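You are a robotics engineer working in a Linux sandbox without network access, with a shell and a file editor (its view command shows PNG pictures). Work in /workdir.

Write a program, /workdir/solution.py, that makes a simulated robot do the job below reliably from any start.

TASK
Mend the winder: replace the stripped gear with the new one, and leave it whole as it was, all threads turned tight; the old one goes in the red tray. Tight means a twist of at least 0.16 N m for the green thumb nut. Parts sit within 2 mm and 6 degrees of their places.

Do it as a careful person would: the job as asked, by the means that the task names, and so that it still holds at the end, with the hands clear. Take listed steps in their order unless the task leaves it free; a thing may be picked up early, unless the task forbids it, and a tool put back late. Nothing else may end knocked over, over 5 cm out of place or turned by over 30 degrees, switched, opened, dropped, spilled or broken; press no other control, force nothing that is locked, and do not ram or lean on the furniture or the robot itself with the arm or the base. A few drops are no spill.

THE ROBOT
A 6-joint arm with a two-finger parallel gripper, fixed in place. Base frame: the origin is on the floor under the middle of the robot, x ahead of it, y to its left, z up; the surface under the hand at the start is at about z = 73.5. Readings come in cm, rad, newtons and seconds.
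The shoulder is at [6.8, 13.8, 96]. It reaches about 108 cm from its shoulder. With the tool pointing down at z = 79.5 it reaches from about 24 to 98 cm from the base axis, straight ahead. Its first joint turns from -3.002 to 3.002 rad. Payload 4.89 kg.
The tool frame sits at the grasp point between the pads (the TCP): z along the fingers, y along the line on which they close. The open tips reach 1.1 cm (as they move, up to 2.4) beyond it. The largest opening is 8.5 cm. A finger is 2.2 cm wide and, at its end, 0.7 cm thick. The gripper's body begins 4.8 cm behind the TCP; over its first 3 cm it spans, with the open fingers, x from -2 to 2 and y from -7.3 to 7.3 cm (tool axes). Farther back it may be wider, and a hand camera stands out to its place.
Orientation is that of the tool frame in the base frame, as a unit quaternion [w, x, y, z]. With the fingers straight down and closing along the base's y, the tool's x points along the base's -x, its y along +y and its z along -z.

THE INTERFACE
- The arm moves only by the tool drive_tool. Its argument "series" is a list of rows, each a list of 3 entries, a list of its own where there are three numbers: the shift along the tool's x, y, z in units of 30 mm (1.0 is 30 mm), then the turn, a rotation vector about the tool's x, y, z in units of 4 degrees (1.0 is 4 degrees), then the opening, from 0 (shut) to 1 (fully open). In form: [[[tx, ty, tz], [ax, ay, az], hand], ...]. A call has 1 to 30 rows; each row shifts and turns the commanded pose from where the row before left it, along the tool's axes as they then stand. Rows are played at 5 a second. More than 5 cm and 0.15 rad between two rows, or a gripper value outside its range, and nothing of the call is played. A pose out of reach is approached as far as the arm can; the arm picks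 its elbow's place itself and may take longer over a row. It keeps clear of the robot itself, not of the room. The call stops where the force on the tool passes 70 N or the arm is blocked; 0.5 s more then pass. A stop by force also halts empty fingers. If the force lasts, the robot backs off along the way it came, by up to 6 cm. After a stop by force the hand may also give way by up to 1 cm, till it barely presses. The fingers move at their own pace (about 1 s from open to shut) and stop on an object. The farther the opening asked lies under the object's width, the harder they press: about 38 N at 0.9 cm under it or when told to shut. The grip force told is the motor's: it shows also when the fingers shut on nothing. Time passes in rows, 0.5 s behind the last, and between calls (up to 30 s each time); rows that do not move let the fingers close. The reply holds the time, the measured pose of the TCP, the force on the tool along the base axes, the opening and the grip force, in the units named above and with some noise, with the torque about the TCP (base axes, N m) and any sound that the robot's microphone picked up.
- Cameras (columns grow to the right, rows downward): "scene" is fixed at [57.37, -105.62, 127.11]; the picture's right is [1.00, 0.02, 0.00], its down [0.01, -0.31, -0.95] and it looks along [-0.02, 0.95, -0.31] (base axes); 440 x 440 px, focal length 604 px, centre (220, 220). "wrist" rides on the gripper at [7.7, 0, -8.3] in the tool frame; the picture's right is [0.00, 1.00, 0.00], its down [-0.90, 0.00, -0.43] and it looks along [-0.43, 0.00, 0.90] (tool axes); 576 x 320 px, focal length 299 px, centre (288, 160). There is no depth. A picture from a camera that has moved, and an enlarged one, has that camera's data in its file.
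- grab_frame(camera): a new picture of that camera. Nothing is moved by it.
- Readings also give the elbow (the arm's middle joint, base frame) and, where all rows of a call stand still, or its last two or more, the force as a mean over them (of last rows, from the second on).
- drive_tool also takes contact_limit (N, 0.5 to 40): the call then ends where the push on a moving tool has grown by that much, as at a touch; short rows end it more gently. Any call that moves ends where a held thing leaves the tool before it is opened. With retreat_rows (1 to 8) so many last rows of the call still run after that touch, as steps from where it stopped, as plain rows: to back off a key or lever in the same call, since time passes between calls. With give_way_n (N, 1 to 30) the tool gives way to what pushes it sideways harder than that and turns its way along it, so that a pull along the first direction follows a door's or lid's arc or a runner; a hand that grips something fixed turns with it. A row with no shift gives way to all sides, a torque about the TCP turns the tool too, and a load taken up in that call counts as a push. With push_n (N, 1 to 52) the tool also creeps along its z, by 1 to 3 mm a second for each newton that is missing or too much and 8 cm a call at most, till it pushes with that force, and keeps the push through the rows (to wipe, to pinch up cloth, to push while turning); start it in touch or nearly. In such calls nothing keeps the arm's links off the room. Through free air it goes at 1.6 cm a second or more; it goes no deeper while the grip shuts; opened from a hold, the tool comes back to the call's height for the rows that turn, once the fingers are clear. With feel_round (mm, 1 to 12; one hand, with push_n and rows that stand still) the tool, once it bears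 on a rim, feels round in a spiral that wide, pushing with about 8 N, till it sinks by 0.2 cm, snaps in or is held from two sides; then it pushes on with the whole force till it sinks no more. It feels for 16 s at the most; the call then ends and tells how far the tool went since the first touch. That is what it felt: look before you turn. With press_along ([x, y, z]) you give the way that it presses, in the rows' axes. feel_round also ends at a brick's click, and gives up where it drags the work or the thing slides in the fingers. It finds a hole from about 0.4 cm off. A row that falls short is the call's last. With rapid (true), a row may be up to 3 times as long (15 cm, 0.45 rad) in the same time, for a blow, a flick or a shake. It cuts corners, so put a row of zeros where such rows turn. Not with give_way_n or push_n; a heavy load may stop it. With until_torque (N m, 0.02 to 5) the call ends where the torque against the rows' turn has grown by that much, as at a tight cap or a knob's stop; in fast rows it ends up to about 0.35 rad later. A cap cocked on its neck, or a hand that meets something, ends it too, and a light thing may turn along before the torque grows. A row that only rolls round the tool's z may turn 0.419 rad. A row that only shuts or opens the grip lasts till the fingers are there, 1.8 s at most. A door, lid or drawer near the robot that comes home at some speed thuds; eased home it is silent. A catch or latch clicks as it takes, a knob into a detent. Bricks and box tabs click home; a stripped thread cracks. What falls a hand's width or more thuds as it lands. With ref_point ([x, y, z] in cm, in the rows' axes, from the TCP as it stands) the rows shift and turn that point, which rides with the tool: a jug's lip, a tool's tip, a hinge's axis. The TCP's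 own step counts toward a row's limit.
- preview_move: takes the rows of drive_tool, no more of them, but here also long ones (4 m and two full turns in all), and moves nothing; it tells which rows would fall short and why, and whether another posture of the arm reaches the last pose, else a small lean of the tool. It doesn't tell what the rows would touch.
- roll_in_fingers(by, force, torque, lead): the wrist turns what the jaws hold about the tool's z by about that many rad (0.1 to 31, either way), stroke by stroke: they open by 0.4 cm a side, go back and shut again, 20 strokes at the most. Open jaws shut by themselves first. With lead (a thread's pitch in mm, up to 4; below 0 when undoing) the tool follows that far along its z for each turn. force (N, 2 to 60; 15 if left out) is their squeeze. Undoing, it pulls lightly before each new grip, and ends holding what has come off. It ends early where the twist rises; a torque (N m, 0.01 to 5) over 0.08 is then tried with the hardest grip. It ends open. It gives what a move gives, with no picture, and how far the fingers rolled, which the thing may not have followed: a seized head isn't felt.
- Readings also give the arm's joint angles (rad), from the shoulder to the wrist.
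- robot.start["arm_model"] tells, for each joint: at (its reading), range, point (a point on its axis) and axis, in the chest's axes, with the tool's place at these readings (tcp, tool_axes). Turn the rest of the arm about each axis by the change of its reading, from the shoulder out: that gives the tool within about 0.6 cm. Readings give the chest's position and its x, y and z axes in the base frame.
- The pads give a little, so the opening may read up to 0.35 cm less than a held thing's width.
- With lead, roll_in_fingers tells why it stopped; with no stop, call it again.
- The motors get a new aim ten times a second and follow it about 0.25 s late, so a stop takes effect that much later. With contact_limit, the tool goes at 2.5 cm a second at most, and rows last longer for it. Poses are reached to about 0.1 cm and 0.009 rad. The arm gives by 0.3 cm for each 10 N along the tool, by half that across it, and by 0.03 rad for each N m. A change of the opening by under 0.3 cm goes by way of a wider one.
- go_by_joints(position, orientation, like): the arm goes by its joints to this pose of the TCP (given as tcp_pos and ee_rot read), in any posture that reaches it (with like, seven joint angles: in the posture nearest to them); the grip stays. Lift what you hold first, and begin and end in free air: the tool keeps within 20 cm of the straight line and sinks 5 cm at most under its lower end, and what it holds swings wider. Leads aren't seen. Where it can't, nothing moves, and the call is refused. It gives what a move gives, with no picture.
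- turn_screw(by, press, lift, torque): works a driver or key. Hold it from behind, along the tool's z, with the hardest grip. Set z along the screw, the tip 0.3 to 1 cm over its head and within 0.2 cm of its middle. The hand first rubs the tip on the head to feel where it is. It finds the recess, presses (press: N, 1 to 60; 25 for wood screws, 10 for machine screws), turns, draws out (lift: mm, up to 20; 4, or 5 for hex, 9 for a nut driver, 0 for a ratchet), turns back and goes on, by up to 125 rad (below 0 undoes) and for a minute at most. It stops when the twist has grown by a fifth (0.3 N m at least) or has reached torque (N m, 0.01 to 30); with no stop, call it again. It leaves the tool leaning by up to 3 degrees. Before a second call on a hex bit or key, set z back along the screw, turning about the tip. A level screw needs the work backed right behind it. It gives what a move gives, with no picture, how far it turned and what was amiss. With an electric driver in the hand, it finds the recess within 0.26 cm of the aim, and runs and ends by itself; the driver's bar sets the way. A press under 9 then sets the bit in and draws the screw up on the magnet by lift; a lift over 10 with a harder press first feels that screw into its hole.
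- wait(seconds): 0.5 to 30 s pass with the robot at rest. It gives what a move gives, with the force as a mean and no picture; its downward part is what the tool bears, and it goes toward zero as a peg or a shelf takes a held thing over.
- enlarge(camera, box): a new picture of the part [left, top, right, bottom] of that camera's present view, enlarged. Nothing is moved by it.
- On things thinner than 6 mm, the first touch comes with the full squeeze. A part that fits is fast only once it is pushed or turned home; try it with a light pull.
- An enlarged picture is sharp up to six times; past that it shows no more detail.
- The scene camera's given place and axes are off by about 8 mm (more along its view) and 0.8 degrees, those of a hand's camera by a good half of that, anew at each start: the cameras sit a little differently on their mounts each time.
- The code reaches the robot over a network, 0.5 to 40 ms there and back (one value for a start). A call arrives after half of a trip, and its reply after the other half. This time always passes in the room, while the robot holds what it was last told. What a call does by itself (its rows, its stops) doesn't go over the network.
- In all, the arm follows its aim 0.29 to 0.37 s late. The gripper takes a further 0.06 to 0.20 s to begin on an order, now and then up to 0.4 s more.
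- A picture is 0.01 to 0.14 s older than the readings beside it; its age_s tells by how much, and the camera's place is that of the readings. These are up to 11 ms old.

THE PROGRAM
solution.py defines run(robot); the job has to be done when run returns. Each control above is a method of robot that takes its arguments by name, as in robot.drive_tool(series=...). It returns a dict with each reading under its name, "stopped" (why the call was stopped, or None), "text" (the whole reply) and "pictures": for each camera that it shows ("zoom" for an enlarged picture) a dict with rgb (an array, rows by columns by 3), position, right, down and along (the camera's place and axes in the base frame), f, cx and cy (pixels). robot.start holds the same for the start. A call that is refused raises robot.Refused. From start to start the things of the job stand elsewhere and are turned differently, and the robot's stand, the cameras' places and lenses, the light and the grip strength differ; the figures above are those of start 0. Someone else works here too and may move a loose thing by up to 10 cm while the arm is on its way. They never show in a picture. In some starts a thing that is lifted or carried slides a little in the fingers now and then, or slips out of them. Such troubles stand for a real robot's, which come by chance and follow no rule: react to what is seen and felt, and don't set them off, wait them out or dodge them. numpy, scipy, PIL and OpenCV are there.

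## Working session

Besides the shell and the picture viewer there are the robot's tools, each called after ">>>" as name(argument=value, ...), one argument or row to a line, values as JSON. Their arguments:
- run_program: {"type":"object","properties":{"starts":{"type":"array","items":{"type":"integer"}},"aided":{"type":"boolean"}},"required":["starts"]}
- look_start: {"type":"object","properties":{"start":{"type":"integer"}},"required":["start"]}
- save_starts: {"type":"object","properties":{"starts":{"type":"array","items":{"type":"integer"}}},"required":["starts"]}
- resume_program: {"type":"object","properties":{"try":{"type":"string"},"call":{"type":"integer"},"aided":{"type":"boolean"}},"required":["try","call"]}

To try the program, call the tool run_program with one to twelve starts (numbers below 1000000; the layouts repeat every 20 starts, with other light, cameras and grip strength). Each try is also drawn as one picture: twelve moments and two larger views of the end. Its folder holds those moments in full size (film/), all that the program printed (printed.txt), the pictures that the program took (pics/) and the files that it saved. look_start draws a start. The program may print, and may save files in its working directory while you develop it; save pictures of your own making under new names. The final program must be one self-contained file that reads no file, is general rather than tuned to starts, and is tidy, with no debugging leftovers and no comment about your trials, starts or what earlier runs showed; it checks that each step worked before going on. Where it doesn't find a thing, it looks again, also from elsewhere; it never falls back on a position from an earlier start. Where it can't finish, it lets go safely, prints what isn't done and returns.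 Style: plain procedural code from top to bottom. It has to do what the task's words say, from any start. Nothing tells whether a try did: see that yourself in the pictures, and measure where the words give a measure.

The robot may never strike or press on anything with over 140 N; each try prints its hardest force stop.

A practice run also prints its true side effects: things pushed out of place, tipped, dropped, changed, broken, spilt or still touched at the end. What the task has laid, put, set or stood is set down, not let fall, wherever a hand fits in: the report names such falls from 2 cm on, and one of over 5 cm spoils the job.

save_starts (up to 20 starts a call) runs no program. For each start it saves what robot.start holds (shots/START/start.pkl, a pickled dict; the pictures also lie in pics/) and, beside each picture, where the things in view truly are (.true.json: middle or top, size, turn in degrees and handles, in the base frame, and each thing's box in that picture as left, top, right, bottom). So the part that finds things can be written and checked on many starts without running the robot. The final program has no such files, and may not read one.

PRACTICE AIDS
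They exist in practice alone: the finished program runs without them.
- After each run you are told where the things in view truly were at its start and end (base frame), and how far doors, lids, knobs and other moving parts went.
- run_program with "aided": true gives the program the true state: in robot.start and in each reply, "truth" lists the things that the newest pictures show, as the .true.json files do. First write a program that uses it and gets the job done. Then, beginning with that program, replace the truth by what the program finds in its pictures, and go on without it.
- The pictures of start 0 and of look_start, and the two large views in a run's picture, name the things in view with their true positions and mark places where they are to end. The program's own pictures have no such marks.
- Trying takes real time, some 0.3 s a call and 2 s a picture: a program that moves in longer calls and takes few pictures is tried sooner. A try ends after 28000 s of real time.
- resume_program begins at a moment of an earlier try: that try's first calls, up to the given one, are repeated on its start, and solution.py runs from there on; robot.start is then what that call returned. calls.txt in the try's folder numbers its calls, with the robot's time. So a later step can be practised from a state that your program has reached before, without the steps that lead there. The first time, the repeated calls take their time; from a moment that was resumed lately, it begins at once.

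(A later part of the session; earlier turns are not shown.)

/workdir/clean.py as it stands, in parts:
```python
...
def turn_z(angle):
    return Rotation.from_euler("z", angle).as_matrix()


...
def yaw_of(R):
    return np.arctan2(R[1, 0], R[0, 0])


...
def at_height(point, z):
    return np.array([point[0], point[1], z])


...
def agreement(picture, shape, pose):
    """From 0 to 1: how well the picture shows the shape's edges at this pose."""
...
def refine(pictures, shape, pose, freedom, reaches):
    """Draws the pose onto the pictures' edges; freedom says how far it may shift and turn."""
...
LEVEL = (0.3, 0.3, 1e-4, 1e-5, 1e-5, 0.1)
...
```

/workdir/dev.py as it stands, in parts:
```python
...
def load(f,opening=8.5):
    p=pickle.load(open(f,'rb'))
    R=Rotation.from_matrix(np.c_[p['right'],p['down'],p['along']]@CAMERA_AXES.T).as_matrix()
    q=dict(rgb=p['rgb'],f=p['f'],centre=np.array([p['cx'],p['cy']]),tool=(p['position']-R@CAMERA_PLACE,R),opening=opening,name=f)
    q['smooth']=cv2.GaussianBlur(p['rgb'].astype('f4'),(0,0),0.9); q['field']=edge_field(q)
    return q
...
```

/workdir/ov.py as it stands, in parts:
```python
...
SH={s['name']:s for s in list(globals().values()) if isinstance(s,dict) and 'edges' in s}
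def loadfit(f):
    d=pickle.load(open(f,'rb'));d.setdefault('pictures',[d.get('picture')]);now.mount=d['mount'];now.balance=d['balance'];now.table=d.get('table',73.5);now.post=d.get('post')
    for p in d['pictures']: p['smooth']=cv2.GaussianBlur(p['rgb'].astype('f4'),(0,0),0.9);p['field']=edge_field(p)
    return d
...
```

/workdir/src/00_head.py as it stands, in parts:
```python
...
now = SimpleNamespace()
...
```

```bash
cd /workdir; cat > lg.sh <<'E'
#!/bin/bash
# condensed log
grep -vE "^\s*(< (grip True|look_at_held True|bring_over_post True|pick True|put_down True|is_seated True|slide_onto_post True|tray_is_there True|unscrew_nut True|look_closer|locate|take_off|put_on|put_in_tray|calibrate|find_winder|measure|keep|screw_on_nut True)|> (grip|plan_|look_at_held|is_seated|bring_over_post|look_closer|calibrate|find_winder|tray_is))" $1/log.txt | grep -v "fit0..  winder" | grep -vE "#[0-9]+ drive_tool \{'contact_limit': (6|10|20)\}.*\[\]$" | sed -E "s/drive_tool //; s/'stopped in row ([0-9]+): the force on the tool changed[^']*'/TOUCH\1/; s/contact_limit/cl/; s/the tool went since the first touch/went/; s/: it sank and bears again[^']*/ SANK/; s/ T \[[^]]*\]//; s/  +/ /g; s/roll_in_fingers \{[^}]*\}/roll/" | cut -c1-170
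E
./lg.sh runs/016_start11
```

```text
> measure_winder () t=0.0 call=0
 fit015 crank <[67.08 -7.93 81.84] y-45.8 t0.9> score 0.65 3.0s TRUE [66.8, -7.6, 83.6] foot 81.9 y-45.0 t0
> take_off (thumb nut) t=42.4 call=30
 > pick (thumb nut) t=47.4 call=33
 < plan_grasp way <[67.07 -7.89 85.55] y-165.8 t180.0> lean 0 cost 0.00 w 2.6
 > unscrew_nut () t=65.6 call=46
 !!#47 green thumb nut MOVED [67. -7.9 83.5] -> [67. -7.9 83.8] yaw -45->-103 tilt 0 0
 #47 roll [67.01, -7.93, 85.86] F [0.09, -0.1, 0.05] open 3.9 0.1 ['fingers rolled: -11.537', 'strokes: 6']
 !!#48 green thumb nut MOVED [67. -7.9 83.8] -> [67. -7.9 84. ] yaw -103->-103 tilt 0 0
 #48 roll [67.04, -7.9, 86.19] F [0.07, -0.02, 0.11] open 3.9 0.1 ['fingers rolled: -12.566', 'strokes: 5']
 !!#49 green thumb nut MOVED [67. -7.9 84. ] -> [67. -7.9 84.3] yaw -103->-103 tilt 0 0
 #49 roll [67.01, -7.89, 86.46] F [0.1, -0.07, -0.04] open 3.9 0.0 ['fingers rolled: -12.566', 'strokes: 5']
 #50 roll [67.01, -7.91, 86.95] F [0.4, -0.7, 0.5] open 2.58 46.3 ['fingers rolled: -3.142', 'strokes: 2', 'stopped: it has come off its thread and is still held']
 fit016 thumb nut <[67.08 -7.95 86.21] y76.1 t0.5> score 0.81 0.3s TRUE [67.0, -7.9, 86.9] foot 86.1 y77.0 t0
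 > put_down (thumb nut ([ 58.9 -15.99 73.55] [ 54.33 -10.67 73.55] [55.43 -1.13 73.55] [ 64.18 -21.32 73.55])) t=279.0 call=52
 < plan_release way <[ 58.96 -15.98 76.48] y-166.9 t179.5> lean 0 cost 0.00 w 
 #56 {'cl': 4} [58.99, -16.0, 76.52] F [0.0, -1.3, -0.6] open 2.58 46.7 [TOUCH18]
 fit017 thumb nut <[ 58.97 -15.98 73.55] y-45.6 t0.1> score 0.90 0.4s TRUE [59.0, -16.0, 74.2] foot 73.5 y-45.0 t0
> take_off (crank) t=302.1 call=60
 > pick (crank) t=307.8 call=65
 < plan_grasp way <[67.07 -7.89 84.49] y134.2 t180.0> lean 0 cost 0.03 w 3.0
 fit018 crank <[67.2 -7.96 86.2 ] y-45.3 t0.3> score 0.80 0.8s TRUE [66.9, -7.6, 88.0] foot 86.2 y-45.0 t0
 > put_down (crank ([ 67.7 -24.87 73.55] [50.1 -6.41 73.55] [51.91 1.72 73.55] [ 72.63 -29.84 73.55])) t=324.9 call=76
 < plan_release way <[ 67.69 -24.84 76.18] y134.1 t179.2> lean 1 cost 0.04 w 
 #80 {'cl': 4} [67.64, -24.96, 76.12] F [0.6, 0.2, -0.1] open 3.01 45.3 [TOUCH19]
 fit019 crank <[ 67.6 -24.96 73.55] y-45.8 t0.2> score 0.93 0.5s TRUE [67.3, -24.7, 75.2] foot 73.5 y-45.0 t0
> take_off (drum) t=347.5 call=84
 > pick (drum) t=353.9 call=89
 < plan_grasp way <[67.07 -7.89 81.04] y-165.8 t180.0> lean 0 cost 0.00 w 4.2
 fit020 drum <[67.08 -7.94 86.25] y-44.1 t0.7> score 0.55 0.7s TRUE [67.1, -8.0, 88.2] foot 86.2 y-45.0 t1
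 > put_down (drum ([56.14 -0.42 73.55] [52.92 -8.54 73.55] [49.06 -2.51 73.55] [50.5 4.55 73.55])) t=379.6 call=105
 < plan_release way <[56.05 -0.45 76.12] y-167.5 t179.0> lean 1 cost 0.00 w 
 #109 {'cl': 4} [55.99, -0.48, 76.07] F [-0.6, -0.6, -0.1] open 4.11 45.9 [TOUCH16]
 fit021 drum <[56.08 -0.47 73.55] y-47.1 t0.3> score 0.68 0.4s TRUE [56.1, -0.5, 75.5] foot 73.5 y-46.0 t0
> put_in_tray (stripped gear) t=401.1 call=113
 > locate (red tray) t=401.1 call=113
 fit022 upright red tray <[58.25 14.81 73.71] y-45.9 t1.2> score 0.83 19.4s TRUE [58.5, 14.7, 74.9] foot 73.5 y-45.0 t0
 > pick (stripped gear) t=413.5 call=124
 < plan_grasp way <[67.07 -7.89 79.96] y-165.8 t180.0> lean 0 cost 0.00 w 2.46
 fit023 stripped gear <[67. -7.82 86.15] y-45.5 t0.4> score 0.56 0.7s TRUE [67.0, -7.8, 87.5] foot 86.1 y-45.0 t0
 fit024 red tray <[58.59 14.78 73.55] y-44.6 t0.0> score 0.71 0.4s TRUE [58.5, 14.7, 74.9] foot 73.5 y-45.0 t0
 > put_down (stripped gear ([58.59 14.78 73.95])) t=456.4 call=140
 < plan_release way <[58.62 14.81 77.43] y-166.0 t179.4> lean 1 cost 0.00 w 
 #144 {'cl': 4} [58.72, 14.97, 77.36] F [-0.3, -0.2, -0.3] open 2.49 45.6 [TOUCH16]
 fit025 stripped gear <[58.68 14.91 73.95] y-45.9 t0.1> score 0.79 0.4s TRUE [58.7, 14.9, 75.2] foot 73.9 y-45.0 t0
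> put_on (new gear) t=475.6 call=148
 > locate (new gear) t=475.6 call=148
 fit026 upright new gear <[ 86.33 -24.08 73.31] y19.0 t0.2> score 0.53 5.6s TRUE [86.4, -24.0, 74.8] foot 73.5 y-70.0 t0
 fit027 tumbled new gear <[ 86.33 -24.09 73.26] y18.7 t0.7> score 0.53 122.2s TRUE [86.4, -24.0, 74.8] foot 73.5 y-70.0 t0
 > pick (new gear) t=487.6 call=159
 < plan_grasp way <[ 86.33 -24.09 76.96] y-161.3 t180.0> lean 0 cost 0.00 w 2.46
 fit028 new gear <[ 86.36 -24.01 73.55] y19.0 t0.0> score 0.77 0.3s TRUE [86.4, -24.0, 74.8] foot 73.5 y-70.0 t0
 fit029 new gear <[ 86.44 -24.12 86.13] y19.0 t0.3> score 0.65 0.9s TRUE [86.4, -24.1, 87.5] foot 86.2 y-70.0 t0
 > slide_onto_post (new gear) t=546.6 call=176
 fit030 new gear <[67.02 -7.72 86.33] y43.9 t0.3> score 0.67 0.9s TRUE [67.0, -7.7, 87.7] foot 86.3 y-46.0 t0
 #182 {'cl': 5} [67.11, -8.0, 86.13] F [-0.9, -0.1, -0.6] open 2.49 45.9 [TOUCH14]
 #183 {'push_n': 8, 'feel_round': 3} [66.99, -7.99, 80.03] F [-0.36, 0.63, 3.52] open 2.49 46.0 ['went: [-0.1, -0.01, -6.08]', 'stopped in row 10 SANK']
 fit031 new gear <[67.02 -7.97 76.49] y44.0 t0.2> score 0.47 1.6s TRUE [67.0, -8.0, 77.8] foot 76.5 y-46.0 t0
 fit032 new gear <[67. -7.98 76.52] y44.0 t0.3> score 0.47 5.7s TRUE [67.0, -8.0, 77.8] foot 76.5 y-46.0 t0
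 fit033 new gear <[67.05 -8.03 76.49] y-46.1 t0.2> score 0.71 0.8s TRUE [67.0, -8.0, 77.8] foot 76.5 y-46.0 t0
> put_on (drum) t=584.2 call=192
 > locate (drum) t=584.2 call=192
 fit034 upright drum <[56.03 -0.62 73.28] y-46.9 t0.5> score 0.62 5.5s TRUE [56.1, -0.5, 75.5] foot 73.5 y-46.0 t0
 > pick (drum) t=593.3 call=201
 < plan_grasp way <[56.03 -0.62 76.04] y-166.9 t180.0> lean 0 cost 0.00 w 4.2
 fit035 drum <[56.06 -0.46 73.55] y-47.2 t0.0> score 0.65 0.6s TRUE [56.1, -0.5, 75.5] foot 73.5 y-46.0 t0
 fit036 drum <[56.03 -0.4 86.27] y-46.7 t0.9> score 0.58 1.0s TRUE [56.0, -0.4, 88.3] foot 86.3 y-46.0 t0
 > slide_onto_post (drum) t=625.4 call=217
 fit037 drum <[67.15 -7.8 86.34] y-45.7 t0.2> score 0.56 1.2s TRUE [67.1, -7.8, 88.4] foot 86.3 y-45.0 t1
 #225 {'cl': 5} [67.14, -7.91, 81.72] F [-2.7, -1.2, 1.4] open 4.11 46.4 []
 #226 {'cl': 5} [67.11, -7.92, 80.95] F [-3.22, 0.62, 2.18] open 4.11 45.9 [TOUCH6]
 fit038 drum <[67.09 -7.93 78.51] y-45.4 t0.6> score 0.48 1.7s TRUE [67.1, -7.9, 80.5] foot 78.5 y-45.0 t1
 fit039 drum <[66.92 -7.97 78.91] y-54.5 t2.1> score 0.27 6.7s TRUE [67.1, -7.9, 80.5] foot 78.5 y-45.0 t1
 fit040 drum <[67.08 -7.94 78.46] y-46.7 t0.6> score 0.64 1.3s TRUE [67.1, -7.9, 80.5] foot 78.5 y-45.0 t0
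> put_on (crank) t=659.5 call=235
 > locate (crank) t=659.5 call=235
 fit041 upright crank <[ 67.62 -25.05 73.53] y-45.5 t0.4> score 0.85 14.1s TRUE [67.3, -24.7, 75.2] foot 73.5 y-45.0 t0
 fit042 upright crank <[85.33 6.24 73.77] y-44.4 t2.4> score 0.26 13.9s TRUE [67.3, -24.7, 75.2] foot 73.5 y-45.0 t0
 fit043 tumbled crank <[86.13 10.9 75.46] y-43.9 t102.0> score 0.48 112.7s TRUE [67.3, -24.7, 75.2] foot 73.5 y-45.0 t0
 > pick (crank) t=687.8 call=250
 < plan_grasp way <[79.92 12.15 76.7 ] y-129.3 t137.7> lean 42 cost 2.39 w 1.35
 !!#255 winder leaflet MOVED [89.1 10.2 86.8] -> [91.2 11.9 86.8] yaw -43->-48 tilt 0 0
 fit044 crank <[85.45 10.52 75.46] y-40.4 t102.0> score 0.09 0.4s TRUE [67.3, -24.7, 75.2] foot 73.5 y-45.0 t0
 < grip False
 < pick False
 > locate (crank) t=737.5 call=259
 fit045 upright crank <[87.38 11.72 75.17] y-37.6 t3.7> score 0.20 14.1s TRUE [67.3, -24.7, 75.2] foot 73.5 y-45.0 t0
 fit046 tumbled crank <[88.19 13.25 73.03] y-42.8 t80.5> score 0.44 72.9s TRUE [67.3, -24.7, 75.2] foot 73.5 y-45.0 t0
 fit047 upright crank <[97.14 -1.89 75.56] y128.5 t6.2> score 0.26 16.8s TRUE [67.3, -24.7, 75.2] foot 73.5 y-45.0 t0
 fit048 tumbled crank <[97.84 -2.33 73.67] y129.1 t82.3> score 0.41 97.1s TRUE [67.3, -24.7, 75.2] foot 73.5 y-45.0 t0
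 fit049 upright crank <[ 67.56 -25.04 73.59] y-45.4 t0.7> score 0.85 16.1s TRUE [67.3, -24.7, 75.2] foot 73.5 y-45.0 t0
 > pick (crank) t=820.2 call=286
 < plan_grasp way <[ 67.56 -25.04 76.09] y134.6 t180.0> lean 0 cost 0.03 w 3.0
 fit050 crank <[ 67.6 -24.94 73.55] y-45.5 t0.0> score 0.92 0.4s TRUE [67.3, -24.7, 75.2] foot 73.5 y-45.0 t0
 fit051 crank <[ 67.78 -25.04 86.09] y-45.6 t1.1> score 0.84 0.8s TRUE [67.4, -24.7, 87.9] foot 86.2 y-45.0 t0
 > slide_onto_post (crank) t=854.9 call=300
 fit052 crank <[66.97 -7.89 86.51] y-45.7 t1.2> score 0.81 0.9s TRUE [66.6, -7.6, 88.3] foot 86.5 y-45.0 t1
 #308 {'cl': 5} [66.95, -7.78, 84.47] F [0.83, -0.17, 2.46] open 2.98 45.1 []
 fit053 crank <[66.98 -7.83 81.84] y-45.6 t0.1> score 0.83 0.8s TRUE [66.7, -7.5, 83.6] foot 81.9 y-45.0 t0
 fit054 crank <[67.04 -7.85 81.79] y-45.8 t0.7> score 0.84 2.2s TRUE [66.7, -7.5, 83.6] foot 81.9 y-45.0 t0
> put_on (thumb nut) t=882.3 call=317
 > locate (thumb nut) t=882.3 call=317
 fit055 upright thumb nut <[ 58.95 -16.03 73.28] y8.0 t3.1> score 0.49 0.9s TRUE [59.0, -16.0, 74.2] foot 73.5 y-45.0 t0
 fit056 tumbled thumb nut <[ 58.98 -16.05 73.31] y16.0 t3.4> score 0.57 193.1s TRUE [59.0, -16.0, 74.2] foot 73.5 y-45.0 t0
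 > pick (thumb nut) t=892.3 call=326
 < plan_grasp way <[ 58.98 -16.05 76.25] y-164.0 t180.0> lean 0 cost 0.00 w 2.6
 fit057 thumb nut <[ 58.95 -16.02 73.55] y14.4 t0.0> score 0.82 0.7s TRUE [59.0, -16.0, 74.2] foot 73.5 y-45.0 t0
 fit058 thumb nut <[ 58.95 -15.99 86.3 ] y14.5 t0.5> score 0.85 0.7s TRUE [59.0, -16.0, 87.1] foot 86.3 y-45.0 t0
 > screw_on_nut () t=950.3 call=342
 fit059 thumb nut <[67.14 -7.76 86.47] y19.3 t0.3> score 0.85 0.5s TRUE [67.1, -7.8, 87.2] foot 86.5 y-40.0 t0
 #350 {'cl': 4} [67.03, -7.92, 86.27] F [0.1, -0.2, -0.5] open 2.6 45.8 [TOUCH19]
 #351 {'push_n': 4} [67.03, -7.92, 86.27] F [-0.84, 0.61, 4.07] open 2.6 45.7 []
 #352 roll [67.08, -7.94, 85.88] F [-0.08, 0.16, 0.08] open 3.87 0.2 ['fingers rolled: 19.024', 'strokes: 7']
 !!#353 green thumb nut MOVED [67. -7.9 83.9] -> [67. -7.9 83.6] yaw -50->130 tilt 0 0
 #353 roll [66.99, -7.94, 85.68] F [-0.12, 0.06, 0.08] open 3.87 0.1 ['fingers rolled: 15.708', 'strokes: 6']
 !!#354 green thumb nut MOVED [67. -7.9 83.6] -> [67. -7.9 83.5] yaw 130->-33 tilt 0 0
 #354 roll [67.04, -7.93, 85.66] F [0.18, 0.03, -0.01] open 3.9 0.0 ['fingers rolled: 2.251', 'strokes: 3', 'stopped: the twist at the wrist rose to the torque asked for'
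 fit060 thumb nut <[67.02 -7.97 82.83] y-33.8 t0.4> score 0.82 0.4s TRUE [67.0, -7.9, 83.5] foot 82.8 y-33.0 t0
> keep_in_tray (stripped gear) t=1135.0 call=362
 > locate (red tray) t=1135.0 call=362
 fit061 upright red tray <[58.67 14.78 73.26] y-47.7 t0.8> score 0.83 15.4s TRUE [58.5, 14.7, 74.9] foot 73.5 y-45.0 t0
 > locate (stripped gear) t=1144.5 call=371
 fit062 upright stripped gear <[58.72 14.81 73.7 ] y-45.6 t0.4> score 0.52 6.5s TRUE [58.7, 14.9, 75.2] foot 73.9 y-45.0 t0
 fit063 tumbled stripped gear <[58.65 14.8 73.81] y43.9 t3.9> score 0.48 101.7s TRUE [58.7, 14.9, 75.2] foot 73.9 y-45.0 t0
```

```bash
cd /workdir && ./lg.sh runs/016_start16 | tail -22; grep -hE "tumbled" runs/016*/log.txt | cut -c1-170
```

```text
 < plan_release way <[57.12 -5.83 76.15] y135.4 t179.6> lean 0 cost 0.03 w 
 #111 {'cl': 4} [57.16, -5.92, 76.07] F [-0.1, 0.6, -1.2] open 2.98 48.7 [TOUCH19]
 fit022 crank <[57.09 -5.88 73.52] y-44.9 t0.4> score 0.93 0.7s TRUE [56.9, -5.6, 75.2] foot 73.5 y-45.0 t0
> take_off (drum) t=407.5 call=115
 > pick (drum) t=413.9 call=120
 < plan_grasp way <[74.09 -7.95 81. ] y-164.9 t180.0> lean 0 cost 0.00 w 4.2
 fit023 drum <[74.21 -7.62 86.32] y-76.8 t1.5> score 0.18 0.6s TRUE [74.0, -8.0, 86.6] foot 84.6 y-41.0 t1
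 fit024 drum <[73.64 -8.14 86.43] y-48.9 t9.1> score 0.22 2.9s TRUE [74.0, -8.0, 86.6] foot 84.6 y-41.0 t1
 < look_at_held False
 > put_down (drum ([62.76 -0.18 73.52] [ 71.63 -21.74 73.52] [ 76.24 -27.04 73.52] [ 58.19 -15.39 73.52])) t=433.2 call=131
 < plan_release way <[62.77 -0.19 76.02] y-165.0 t179.7> lean 0 cost 0.00 w 
 !!#134 string drum in hand [ 0.02 -0.02 2.22] -> [ 0.08 -0.06 2.28] yaw -56->-45 tilt 1 1
 #134 {'cl': 10} [62.96, -0.34, 77.78] F [0.0, -0.5, 0.5] open 4.03 43.6 [TOUCH13]
 < plan_release way <[ 71.64 -21.75 76.02] y-165.0 t179.7> lean 0 cost 0.00 w 
 #138 {'cl': 10} [71.5, -21.76, 77.75] F [0.3, -1.2, 0.4] open 4.03 43.3 [TOUCH13]
 < plan_release way <[ 76.25 -27.04 76.02] y-165.0 t179.7> lean 0 cost 0.00 w 
 #142 {'cl': 10} [76.28, -26.89, 77.73] F [-1.62, 0.67, 9.68] open 4.03 43.4 [TOUCH14]
 < plan_release way <[ 58.2 -15.4 76.02] y-165.0 t179.7> lean 0 cost 0.00 w 
 #146 {'cl': 10} [58.31, -15.37, 77.73] F [-1.0, 0.2, 0.6] open 4.03 43.5 [TOUCH13]
> give_up () t=476.7 call=146
 #147 {'cl': 4} [58.3, -15.36, 77.73] F [-0.1, 0.4, -0.1] open 4.03 43.9 [TOUCH2]
< give_up None
      fit027 tumbled new gear <[ 86.33 -24.09  73.26] y18.7 t0.7> score 0.53 122.2s TRUE [86.4, -24.0, 74.8] foot 73.5 y-70.0 t0
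      fit043 tumbled crank <[86.13 10.9  75.46] y-43.9 t102.0> score 0.48 112.7s TRUE [67.3, -24.7, 75.2] foot 73.5 y-45.0 t0
      fit046 tumbled crank <[88.19 13.25 73.03] y-42.8 t80.5> score 0.44 72.9s TRUE [67.3, -24.7, 75.2] foot 73.5 y-45.0 t0
      fit048 tumbled crank <[97.84 -2.33 73.67] y129.1 t82.3> score 0.41 97.1s TRUE [67.3, -24.7, 75.2] foot 73.5 y-45.0 t0
      fit056 tumbled thumb nut <[ 58.98 -16.05  73.31] y16.0 t3.4> score 0.57 193.1s TRUE [59.0, -16.0, 74.2] foot 73.5 y-45.0 t0
      fit063 tumbled stripped gear <[58.65 14.8  73.81] y43.9 t3.9> score 0.48 101.7s TRUE [58.7, 14.9, 75.2] foot 73.9 y-45.0 t0
      fit027 tumbled new gear <[78.08 -3.92 73.44] y17.8 t1.1> score 0.51 128.6s TRUE [78.2, -4.0, 74.8] foot 73.5 y-73.0 t0
      fit037 tumbled drum <[48.63  7.   73.38] y60.2 t0.5> score 0.56 147.2s TRUE [48.7, 6.9, 75.5] foot 73.5 y-30.0 t0
      fit051 tumbled thumb nut <[51.8  -8.92 73.33] y0.5 t0.6> score 0.60 157.9s TRUE [51.8, -9.0, 74.2] foot 73.5 y-30.0 t0
      fit058 tumbled stripped gear <[51.45 22.03 73.86] y44.9 t2.0> score 0.49 127.5s TRUE [51.5, 22.0, 75.2] foot 73.9 y-45.0 t0
      fit028 tumbled new gear <[ 99.26 -29.29  73.38] y26.7 t0.2> score 0.56 105.0s TRUE [99.4, -29.1, 74.8] foot 73.5 y117.0 t0
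      fit032 tumbled new gear <[54.72 -6.23 73.38] y14.7 t0.2> score 0.54 118.6s TRUE [54.8, -6.1, 74.8] foot 73.5 y105.0 t0
      fit039 tumbled drum <[59.21  3.28 73.27] y42.7 t0.8> score 0.59 140.6s TRUE [59.3, 3.4, 75.5] foot 73.5 y-47.0 t0
      fit052 tumbled thumb nut <[ 62.37 -12.49  73.39] y-0.4 t1.5> score 0.61 156.0s TRUE [62.5, -12.4, 74.2] foot 73.5 y-30.0 t0
      fit054 tumbled thumb nut <[103.87   4.16  75.3 ] y-94.4 t122.8> score 0.46 227.0s TRUE [62.5, -12.4, 74.2] foot 73.5 y-30.0 t0
      fit056 tumbled thumb nut <[86.06 24.34 76.81] y8.1 t105.0> score 0.39 189.9s TRUE [62.5, -12.4, 74.2] foot 73.5 y-30.0 t0
      fit059 tumbled thumb nut <[ 62.27 -12.47  73.42] y1.0 t9.4> score 0.57 189.2s TRUE [62.5, -12.4, 74.2] foot 73.5 y-30.0 t0
      fit060 tumbled thumb nut <[ 62.67 -12.91  75.57] y33.1 t58.0> score 0.40 158.2s TRUE [62.5, -12.4, 74.2] foot 73.5 y-30.0 t0
      fit062 tumbled thumb nut <[88.05 22.42 76.55] y-90.9 t104.6> score 0.37 135.3s TRUE [62.5, -12.4, 74.2] foot 73.5 y-30.0 t0
      fit064 tumbled thumb nut <[99.51 16.6  74.17] y17.7 t105.0> score 0.40 161.3s TRUE [62.5, -12.4, 74.2] foot 73.5 y-30.0 t0
      fit067 tumbled thumb nut <[ 62.28 -12.47  73.42] y-3.2 t4.1> score 0.60 155.6s TRUE [62.5, -12.4, 74.2] foot 73.5 y-30.0 t0
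      fit068 tumbled thumb nut <[ 62.68 -12.91  75.53] y33.1 t55.3> score 0.41 154.7s TRUE [62.5, -12.4, 74.2] foot 73.5 y-30.0 t0
      fit075 tumbled stripped gear <[62.32 18.23 73.74] y43.5 t4.6> score 0.42 99.0s TRUE [62.4, 18.4, 75.2] foot 73.9 y-45.0 t0
```

```bash
cd /workdir && nproc; grep -A14 "> take_off (drum)" runs/016_start16/log.txt | cut -c1-220; ./lg.sh runs/016_start16 | sed -n 1,32p | grep -E "fit|!!|False"; ./lg.sh runs/016_start8 | grep -A25 "put_on (thumb nut)"
```

```text
2
> take_off (drum) t=407.5 call=115
  > pick (drum) t=413.9 call=120
    > grip (drum) t=413.9 call=120
      > plan_grasp (drum) t=413.9 call=120
      < plan_grasp way <[74.09 -7.95 81.  ] y-164.9 t180.0> lean 0 cost 0.00 w 4.2
      #125 drive_tool {'contact_limit': 10} [74.14, -7.99, 86.05] F [0.0, 0.15, -0.23] T [0.02, 0.01, 0.03] open 6.19 0.1 []
      #126 drive_tool {'contact_limit': 6} [74.01, -7.99, 81.09] F [0.1, 0.1, -0.04] T [-0.02, 0.02, -0.02] open 6.19 0.1 []
    < grip True
    #130 drive_tool {'contact_limit': 20} [74.05, -7.99, 88.87] F [-0.07, 0.08, 0.0] T [-0.01, -0.01, -0.02] open 4.16 48.7 []
    > look_at_held (drum) t=433.2 call=130
      fit023  drum <[74.21 -7.62 86.32] y-76.8 t1.5> score 0.18 0.6s TRUE [74.0, -8.0, 86.6] foot 84.6 y-41.0 t1
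      fit024  drum <[73.64 -8.14 86.43] y-48.9 t9.1> score 0.22 2.9s TRUE [74.0, -8.0, 86.6] foot 84.6 y-41.0 t1
    < look_at_held False
  < pick True
  > put_down (drum ([62.76 -0.18 73.52] [ 71.63 -21.74  73.52] [ 76.24 -27.04  73.52] [ 58.19 -15.39  73.52])) t=433.2 call=131
 fit015 crank <[74.11 -7.94 81.81] y-44.9 t0.7> score 0.60 6.5s TRUE [73.8, -7.6, 83.6] foot 81.9 y-45.0 t0
 !!#46 green thumb nut MOVED [74.1 -7.9 83.5] -> [74.1 -7.9 83.8] yaw -45->-104 tilt 0 0
 !!#47 green thumb nut MOVED [74.1 -7.9 83.8] -> [74.1 -7.9 84. ] yaw -104->-104 tilt 0 0
 !!#48 green thumb nut MOVED [74.1 -7.9 84. ] -> [74.1 -7.9 84.3] yaw -104->-104 tilt 0 0
 fit016 thumb nut <[74.24 -7.98 86.14] y76.0 t1.5> score 0.79 0.3s TRUE [74.2, -7.9, 86.8] foot 86.1 y76.0 t1
 fit017 thumb nut <[ 65.94 -16.12 73.52] y-44.9 t0.3> score 0.88 0.5s TRUE [66.0, -16.1, 74.2] foot 73.5 y-45.0 t0
 fit018 crank <[74.15 -7.9 86.23] y-45.4 t0.7> score 0.84 0.8s TRUE [73.8, -7.6, 88.0] foot 86.3 y-45.0 t0
 !!#77 hand crank MOVED [0.35 0.02 0.8 ] -> [ 79. -25. 75.2] yaw 0->-65 tilt 0 0
 < put_down False
 fit019 upright crank <[ 79.18 -25.39 73.26] y-65.6 t1.2> score 0.89 12.6s TRUE [79.0, -25.0, 75.2] foot 73.5 y-65.0 t0
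 fit020 crank <[ 79.13 -25.31 73.52] y-65.3 t0.0> score 0.89 0.3s TRUE [79.0, -25.0, 75.2] foot 73.5 y-65.0 t0
> put_on (thumb nut) t=834.9 call=319
 > locate (thumb nut) t=834.9 call=319
 fit051 upright thumb nut <[ 62.4 -12.47 73.39] y-0.2 t1.6> score 0.62 1.0s TRUE [62.5, -12.4, 74.2] foot 73.5 y-30.0 t0
 fit052 tumbled thumb nut <[ 62.37 -12.49 73.39] y-0.4 t1.5> score 0.61 156.0s TRUE [62.5, -12.4, 74.2] foot 73.5 y-30.0 t0
 fit053 upright thumb nut <[99.98 3.4 75.46] y-0.8 t8.1> score 0.11 0.7s TRUE [62.5, -12.4, 74.2] foot 73.5 y-30.0 t0
 fit054 tumbled thumb nut <[103.87 4.16 75.3 ] y-94.4 t122.8> score 0.46 227.0s TRUE [62.5, -12.4, 74.2] foot 73.5 y-30.0 t0
 fit055 upright thumb nut <[86.54 25.6 75.66] y-14.4 t11.6> score 0.07 0.9s TRUE [62.5, -12.4, 74.2] foot 73.5 y-30.0 t0
 fit056 tumbled thumb nut <[86.06 24.34 76.81] y8.1 t105.0> score 0.39 189.9s TRUE [62.5, -12.4, 74.2] foot 73.5 y-30.0 t0
 fit057 upright thumb nut <[ 62.43 -12.46 73.31] y-0.4 t1.2> score 0.61 0.8s TRUE [62.5, -12.4, 74.2] foot 73.5 y-30.0 t0
 fit058 upright thumb nut <[ 60.62 -10.81 77.7 ] y-1.7 t11.3> score 0.31 0.7s TRUE [62.5, -12.4, 74.2] foot 73.5 y-30.0 t0
 fit059 tumbled thumb nut <[ 62.27 -12.47 73.42] y1.0 t9.4> score 0.57 189.2s TRUE [62.5, -12.4, 74.2] foot 73.5 y-30.0 t0
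 fit060 tumbled thumb nut <[ 62.67 -12.91 75.57] y33.1 t58.0> score 0.40 158.2s TRUE [62.5, -12.4, 74.2] foot 73.5 y-30.0 t0
 fit061 upright thumb nut <[85.92 23.91 74.53] y14.8 t9.3> score 0.11 0.7s TRUE [62.5, -12.4, 74.2] foot 73.5 y-30.0 t0
 fit062 tumbled thumb nut <[88.05 22.42 76.55] y-90.9 t104.6> score 0.37 135.3s TRUE [62.5, -12.4, 74.2] foot 73.5 y-30.0 t0
 fit063 upright thumb nut <[97.4 17.04 75.45] y12.0 t3.2> score 0.11 0.7s TRUE [62.5, -12.4, 74.2] foot 73.5 y-30.0 t0
 fit064 tumbled thumb nut <[99.51 16.6 74.17] y17.7 t105.0> score 0.40 161.3s TRUE [62.5, -12.4, 74.2] foot 73.5 y-30.0 t0
 fit065 upright thumb nut <[ 62.36 -12.43 73.44] y-0.3 t1.2> score 0.62 0.7s TRUE [62.5, -12.4, 74.2] foot 73.5 y-30.0 t0
 fit066 upright thumb nut <[ 61.02 -13.19 76.49] y2.4 t9.7> score 0.34 0.6s TRUE [62.5, -12.4, 74.2] foot 73.5 y-30.0 t0
 fit067 tumbled thumb nut <[ 62.28 -12.47 73.42] y-3.2 t4.1> score 0.60 155.6s TRUE [62.5, -12.4, 74.2] foot 73.5 y-30.0 t0
 fit068 tumbled thumb nut <[ 62.68 -12.91 75.53] y33.1 t55.3> score 0.41 154.7s TRUE [62.5, -12.4, 74.2] foot 73.5 y-30.0 t0
 > pick (thumb nut) t=1068.2 call=380
 < plan_grasp way <[ 62.36 -12.43 76.24] y-165.3 t180.0> lean 0 cost 0.00 w 2.6
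 fit069 thumb nut <[ 62.42 -12.41 73.54] y-0.7 t0.0> score 0.80 0.3s TRUE [62.5, -12.4, 74.2] foot 73.5 y-30.0 t0
 fit070 thumb nut <[ 62.49 -12.41 86.21] y-0.8 t0.7> score 0.80 0.3s TRUE [62.5, -12.4, 87.0] foot 86.2 y-30.0 t0
 > screw_on_nut () t=1126.0 call=396
 fit071 thumb nut <[70.62 -4.43 86.34] y6.2 t0.3> score 0.81 0.3s TRUE [70.7, -4.4, 87.1] foot 86.3 y-23.0 t1
```

```bash
cd /workdir && python3 ov.py 4 0.75 runs/016_start11/fit0{26,41,43,55,62}.pkl runs/016_start8/fit052.pkl runs/016_start16/fit023.pkl  runs/016_start11/fit038.pkl runs/016_start11/fit031.pkl runs/016_start11/fit015.pkl
```

```text
(no output)
```

View /workdir/v/a.png

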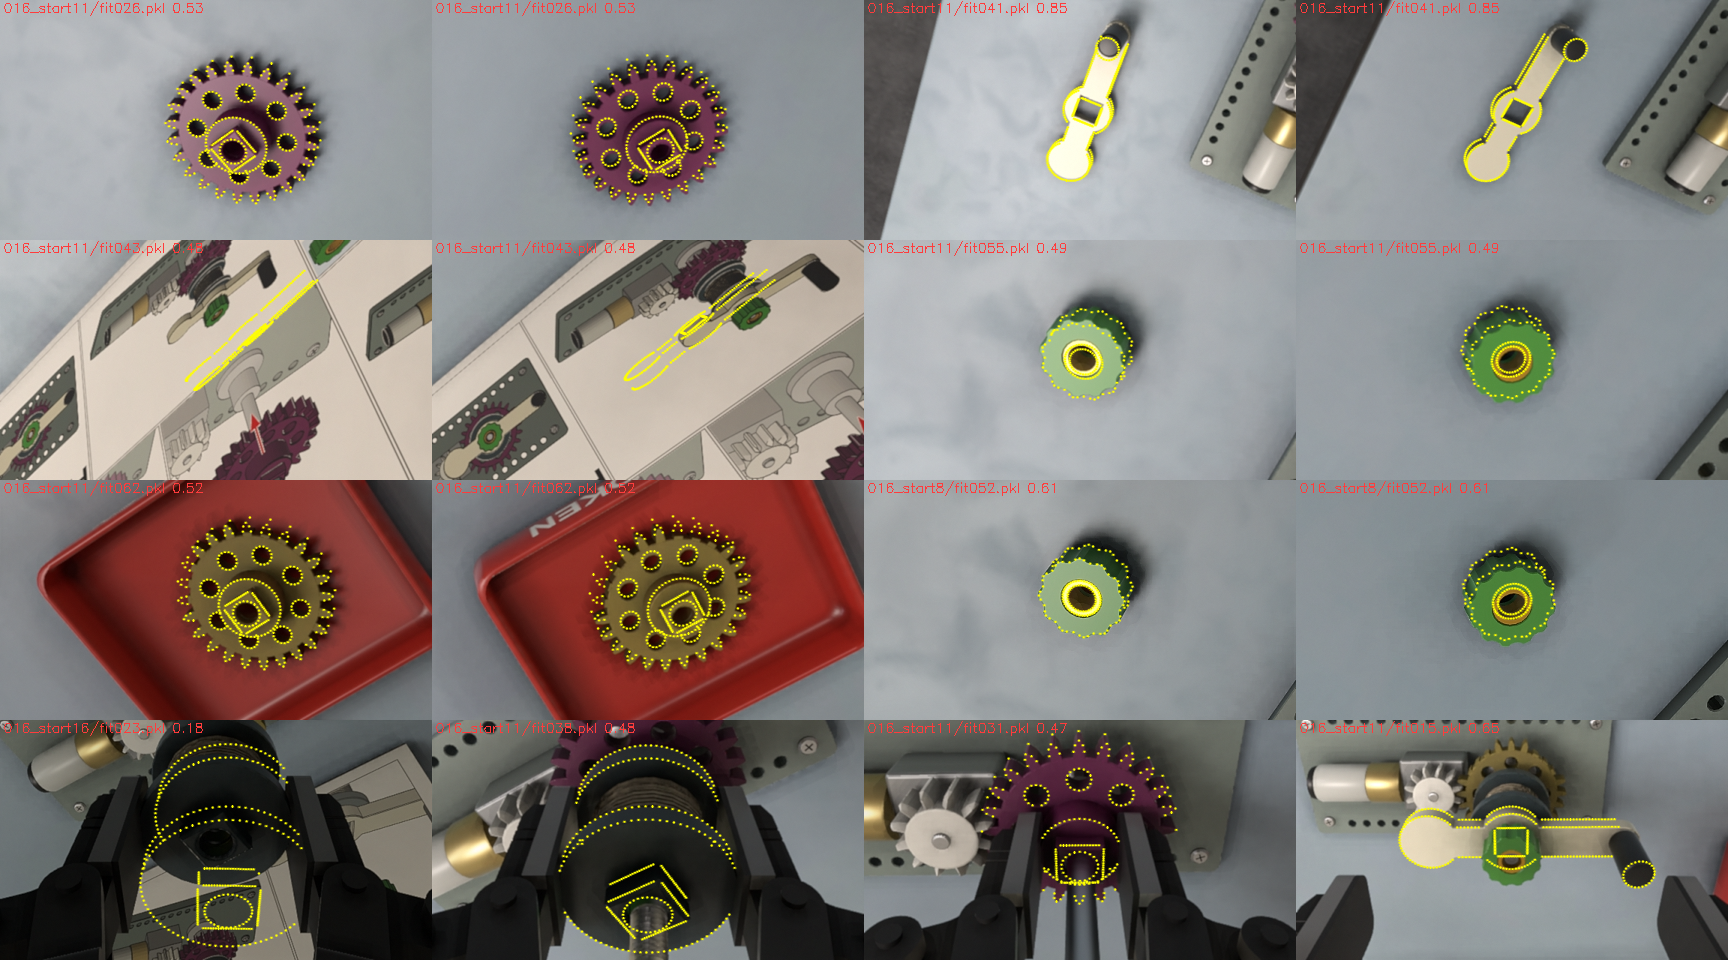

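```bash
cd /workdir && cat > t_two.py <<'E'
exec(open('/workdir/ov.py').read().split("if __name__")[0])
import glob
for f in sorted(glob.glob('runs/016*/fit*.pkl')):
    d=pickle.load(open(f,'rb'))
    if d['fn']!='fit_upright' or d['result'][1]<0.4: continue
    d=loadfit(f);sh=SH[d['name']];pose=d['result'][0];out=[]
    for p in d['pictures']:
        q=refine([p],sh,pose,np.array(LEVEL),(0.14,0.1,0.06))
        q2=refine([p],sh,(at_height(pose[0],now.table),turn_z(yaw_of(pose[1]))),np.array(LEVEL),(0.25,0.14,0.1,0.06))
        out.append('%.2f->%.2f d%s | flat %.2f %s'%(agreement(p,sh,pose),agreement(p,sh,q),np.round(q[0]-pose[0],2)[:2],agreement(p,sh,q2),np.round(q2[0]-d['truth']['centre'],2)[:2]))
    print(f[9:-4],d['name'][:8],'z%.2f'%(pose[0][2]-now.table),'  '.join(out))
E
python3 t_two.py
```

```text
start11/fit022 red tray z0.16 0.84->0.85 d[-0.   -0.01] | flat 0.88 [-0.18  0.05]  0.82->0.82 d[0.   0.01] | flat 0.80 [-0.24  0.19]
start11/fit026 new gear z-0.24 0.83->0.83 d[-0.  0.] | flat 0.83 [-0.15  0.01]  0.24->0.25 d[ 0.   -0.04] | flat 0.81 [ 0.02 -0.1 ]
start11/fit034 drum z-0.26 0.79->0.79 d[-0.01  0.  ] | flat 0.79 [-0.15 -0.05]  0.46->0.46 d[0.01 0.  ] | flat 0.68 [ 0.03 -0.05]
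start11/fit041 crank z-0.02 0.75->0.87 d[-0.12  0.12] | flat 0.87 [ 0.19 -0.22]  0.94->0.94 d[ 0.01 -0.01] | flat 0.94 [ 0.33 -0.36]
start11/fit049 crank z0.04 0.76->0.88 d[-0.11  0.11] | flat 0.87 [ 0.16 -0.23]  0.93->0.94 d[ 0.04 -0.03] | flat 0.94 [ 0.33 -0.37]
start11/fit055 thumb nu z-0.27 0.52->0.73 d[-0.08 -0.01] | flat 0.89 [-0.18  0.02]  0.45->0.53 d[0.1  0.02] | flat 0.89 [ 0.04 -0.09]
start11/fit061 red tray z-0.29 0.80->0.80 d[ 0.02 -0.04] | flat 0.77 [0.17 0.1 ]  0.86->0.86 d[-0.01  0.01] | flat 0.82 [0.14 0.04]
start11/fit062 stripped z0.15 0.79->0.80 d[-0.02 -0.  ] | flat 0.80 [ 0.06 -0.12]  0.24->0.22 d[ 0.01 -0.04] | flat 0.21 [ 0.07 -0.08]
start16/fit019 crank z-0.26 0.87->0.88 d[ 0.03 -0.03] | flat 0.88 [ 0.13 -0.33]  0.92->0.92 d[-0.02  0.02] | flat 0.92 [ 0.04 -0.39]
start17/fit022 red tray z0.32 0.70->0.70 d[-0.01  0.01] | flat 0.68 [-0.32 -0.06]  0.77->0.76 d[-0.04 -0.02] | flat 0.72 [-0.4  -0.09]
start17/fit026 new gear z-0.08 0.86->0.86 d[ 0.01 -0.  ] | flat 0.86 [-0.04  0.  ]  0.82->0.82 d[-0.01  0.  ] | flat 0.82 [-0.07 -0.04]
start17/fit033 drum z0.00 0.73->0.74 d[ 0. -0.] | flat 0.73 [ 0.04 -0.03]  0.72->0.72 d[-0.  0.] | flat 0.72 [ 0.03 -0.02]
start17/fit039 crank z-0.11 0.89->0.89 d[-0.01  0.01] | flat 0.89 [ 0.29 -0.25]  0.94->0.94 d[ 0.01 -0.01] | flat 0.94 [ 0.31 -0.32]
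start17/fit045 thumb nu z-0.14 0.90->0.91 d[-0.02 -0.  ] | flat 0.91 [-0.07  0.  ]  0.87->0.89 d[ 0.02 -0.  ] | flat 0.89 [-0.03 -0.07]
start17/fit050 red tray z-0.18 0.93->0.93 d[-0.01 -0.01] | flat 0.91 [ 0.03 -0.08]  0.94->0.94 d[0.   0.01] | flat 0.90 [ 0.03 -0.11]
start17/fit051 stripped z0.29 0.79->0.81 d[-0.02 -0.01] | flat 0.82 [ 0.16 -0.11]  0.80->0.81 d[0.01 0.01] | flat 0.81 [0.12 0.04]
start18/fit022 red tray z-0.49 0.77->0.77 d[-0.   -0.02] | flat 0.76 [0.04 0.07]  0.85->0.85 d[ 0.02 -0.02] | flat 0.66 [0.03 0.09]
start18/fit026 new gear z-0.14 0.78->0.79 d[ 0.01 -0.  ] | flat 0.80 [0.03 0.09]  0.19->0.42 d[-0.07  0.  ] | flat 0.09 [0.12 0.07]
start18/fit030 new gear z-0.04 0.47->0.79 d[0.11 0.  ] | flat 0.80 [-0.01  0.05]  0.79->0.79 d[-0.01 -0.  ] | flat 0.79 [-0.13  0.02]
start18/fit036 drum z-0.20 0.47->0.47 d[-0.01  0.01] | flat 0.71 [0.03 0.08]  0.67->0.66 d[-0.01  0.  ] | flat 0.65 [-0.13  0.05]
start18/fit044 crank z-0.22 0.81->0.88 d[ 0.08 -0.08] | flat 0.87 [ 0.28 -0.3 ]  0.92->0.93 d[-0.01  0.01] | flat 0.93 [ 0.15 -0.31]
start18/fit050 thumb nu z-0.12 0.87->0.87 d[0.01 0.  ] | flat 0.88 [0.12 0.05]  0.26->0.35 d[-0.06 -0.  ] | flat 0.87 [-0.1   0.01]
start18/fit056 red tray z-0.46 0.75->0.74 d[-0.01 -0.01] | flat 0.73 [0.03 0.04]  0.81->0.82 d[0.01 0.01] | flat 0.65 [-0.01  0.08]
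start18/fit057 stripped z0.30 0.66->0.75 d[0.04 0.01] | flat 0.77 [0.17 0.01]  0.29->0.56 d[-0.08 -0.04] | flat 0.78 [-0.05  0.06]
start19/fit022 red tray z-0.44 0.76->0.78 d[-0.02 -0.04] | flat 0.80 [0.13 0.13]  0.83->0.82 d[ 0.   -0.03] | flat 0.74 [0.09 0.15]
start19/fit026 new gear z-0.08 0.83->0.85 d[ 0.04 -0.01] | flat 0.85 [-0.05  0.08]  0.81->0.83 d[-0.02  0.01] | flat 0.83 [-0.13  0.06]
start19/fit032 drum z-0.10 0.69->0.74 d[ 0.03 -0.01] | flat 0.73 [0.02 0.08]  0.70->0.68 d[-0.01 -0.  ] | flat 0.68 [-0.02  0.04]
start19/fit041 crank z-0.11 0.90->0.90 d[ 0.03 -0.02] | flat 0.90 [ 0.25 -0.27]  0.92->0.93 d[-0.02  0.01] | flat 0.93 [ 0.18 -0.29]
start19/fit047 thumb nu z-0.11 0.87->0.89 d[ 0.02 -0.  ] | flat 0.89 [-0.01  0.09]  0.85->0.87 d[-0.02  0.  ] | flat 0.87 [-0.06  0.04]
start19/fit052 red tray z-0.49 0.75->0.75 d[-0.  0.] | flat 0.77 [0.28 0.3 ]  0.75->0.74 d[0.02 0.  ] | flat 0.59 [0.24 0.38]
start19/fit053 stripped z0.27 0.80->0.82 d[0.02 0.01] | flat 0.81 [0.15 0.05]  0.77->0.80 d[-0.02 -0.01] | flat 0.80 [0.05 0.17]
start8/fit023 red tray z0.05 0.88->0.92 d[ 0.02 -0.03] | flat 0.95 [-0.06 -0.1 ]  0.70->0.69 d[-0.02  0.02] | flat 0.70 [-0.16  0.02]
start8/fit027 new gear z-0.14 0.57->0.76 d[-0.06  0.03] | flat 0.82 [-0.23 -0.12]  0.59->0.71 d[ 0.06 -0.02] | flat 0.82 [-0.1  -0.23]
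start8/fit031 new gear z-0.20 0.84->0.84 d[-0.  0.] | flat 0.84 [-0.13 -0.09]  0.26->0.26 d[-0.   -0.01] | flat 0.82 [ 0.04 -0.15]
start8/fit038 drum z-0.24 0.75->0.75 d[0. 0.] | flat 0.73 [-0.17 -0.07]  0.45->0.44 d[-0.   -0.02] | flat 0.69 [ 0.   -0.09]
start8/fit045 crank z0.13 0.64->0.68 d[-0.03  0.03] | flat 0.88 [ 0.08 -0.34]  0.93->0.94 d[ 0.03 -0.03] | flat 0.94 [ 0.29 -0.46]
start8/fit051 thumb nu z-0.15 0.90->0.90 d[-0. -0.] | flat 0.90 [-0.15 -0.05]  0.33->0.35 d[ 0.02 -0.01] | flat 0.90 [ 0.02 -0.14]
start8/fit057 thumb nu z-0.22 0.89->0.90 d[-0.01  0.  ] | flat 0.88 [-0.15 -0.01]  0.33->0.35 d[ 0.03 -0.01] | flat 0.89 [ 0.02 -0.13]
start8/fit065 thumb nu z-0.10 0.89->0.89 d[-0.01  0.  ] | flat 0.89 [-0.16 -0.02]  0.34->0.34 d[ 0.01 -0.02] | flat 0.88 [ 0.01 -0.13]
start8/fit073 red tray z-0.21 0.79->0.80 d[-0.01 -0.01] | flat 0.74 [-0.13  0.16]  0.76->0.81 d[-0.    0.05] | flat 0.77 [-0.26  0.31]
start8/fit074 stripped z0.14 0.78->0.78 d[-0. -0.] | flat 0.78 [ 0.   -0.18]  0.17->0.19 d[ 0.01 -0.01] | flat 0.18 [-0.03 -0.16]
```

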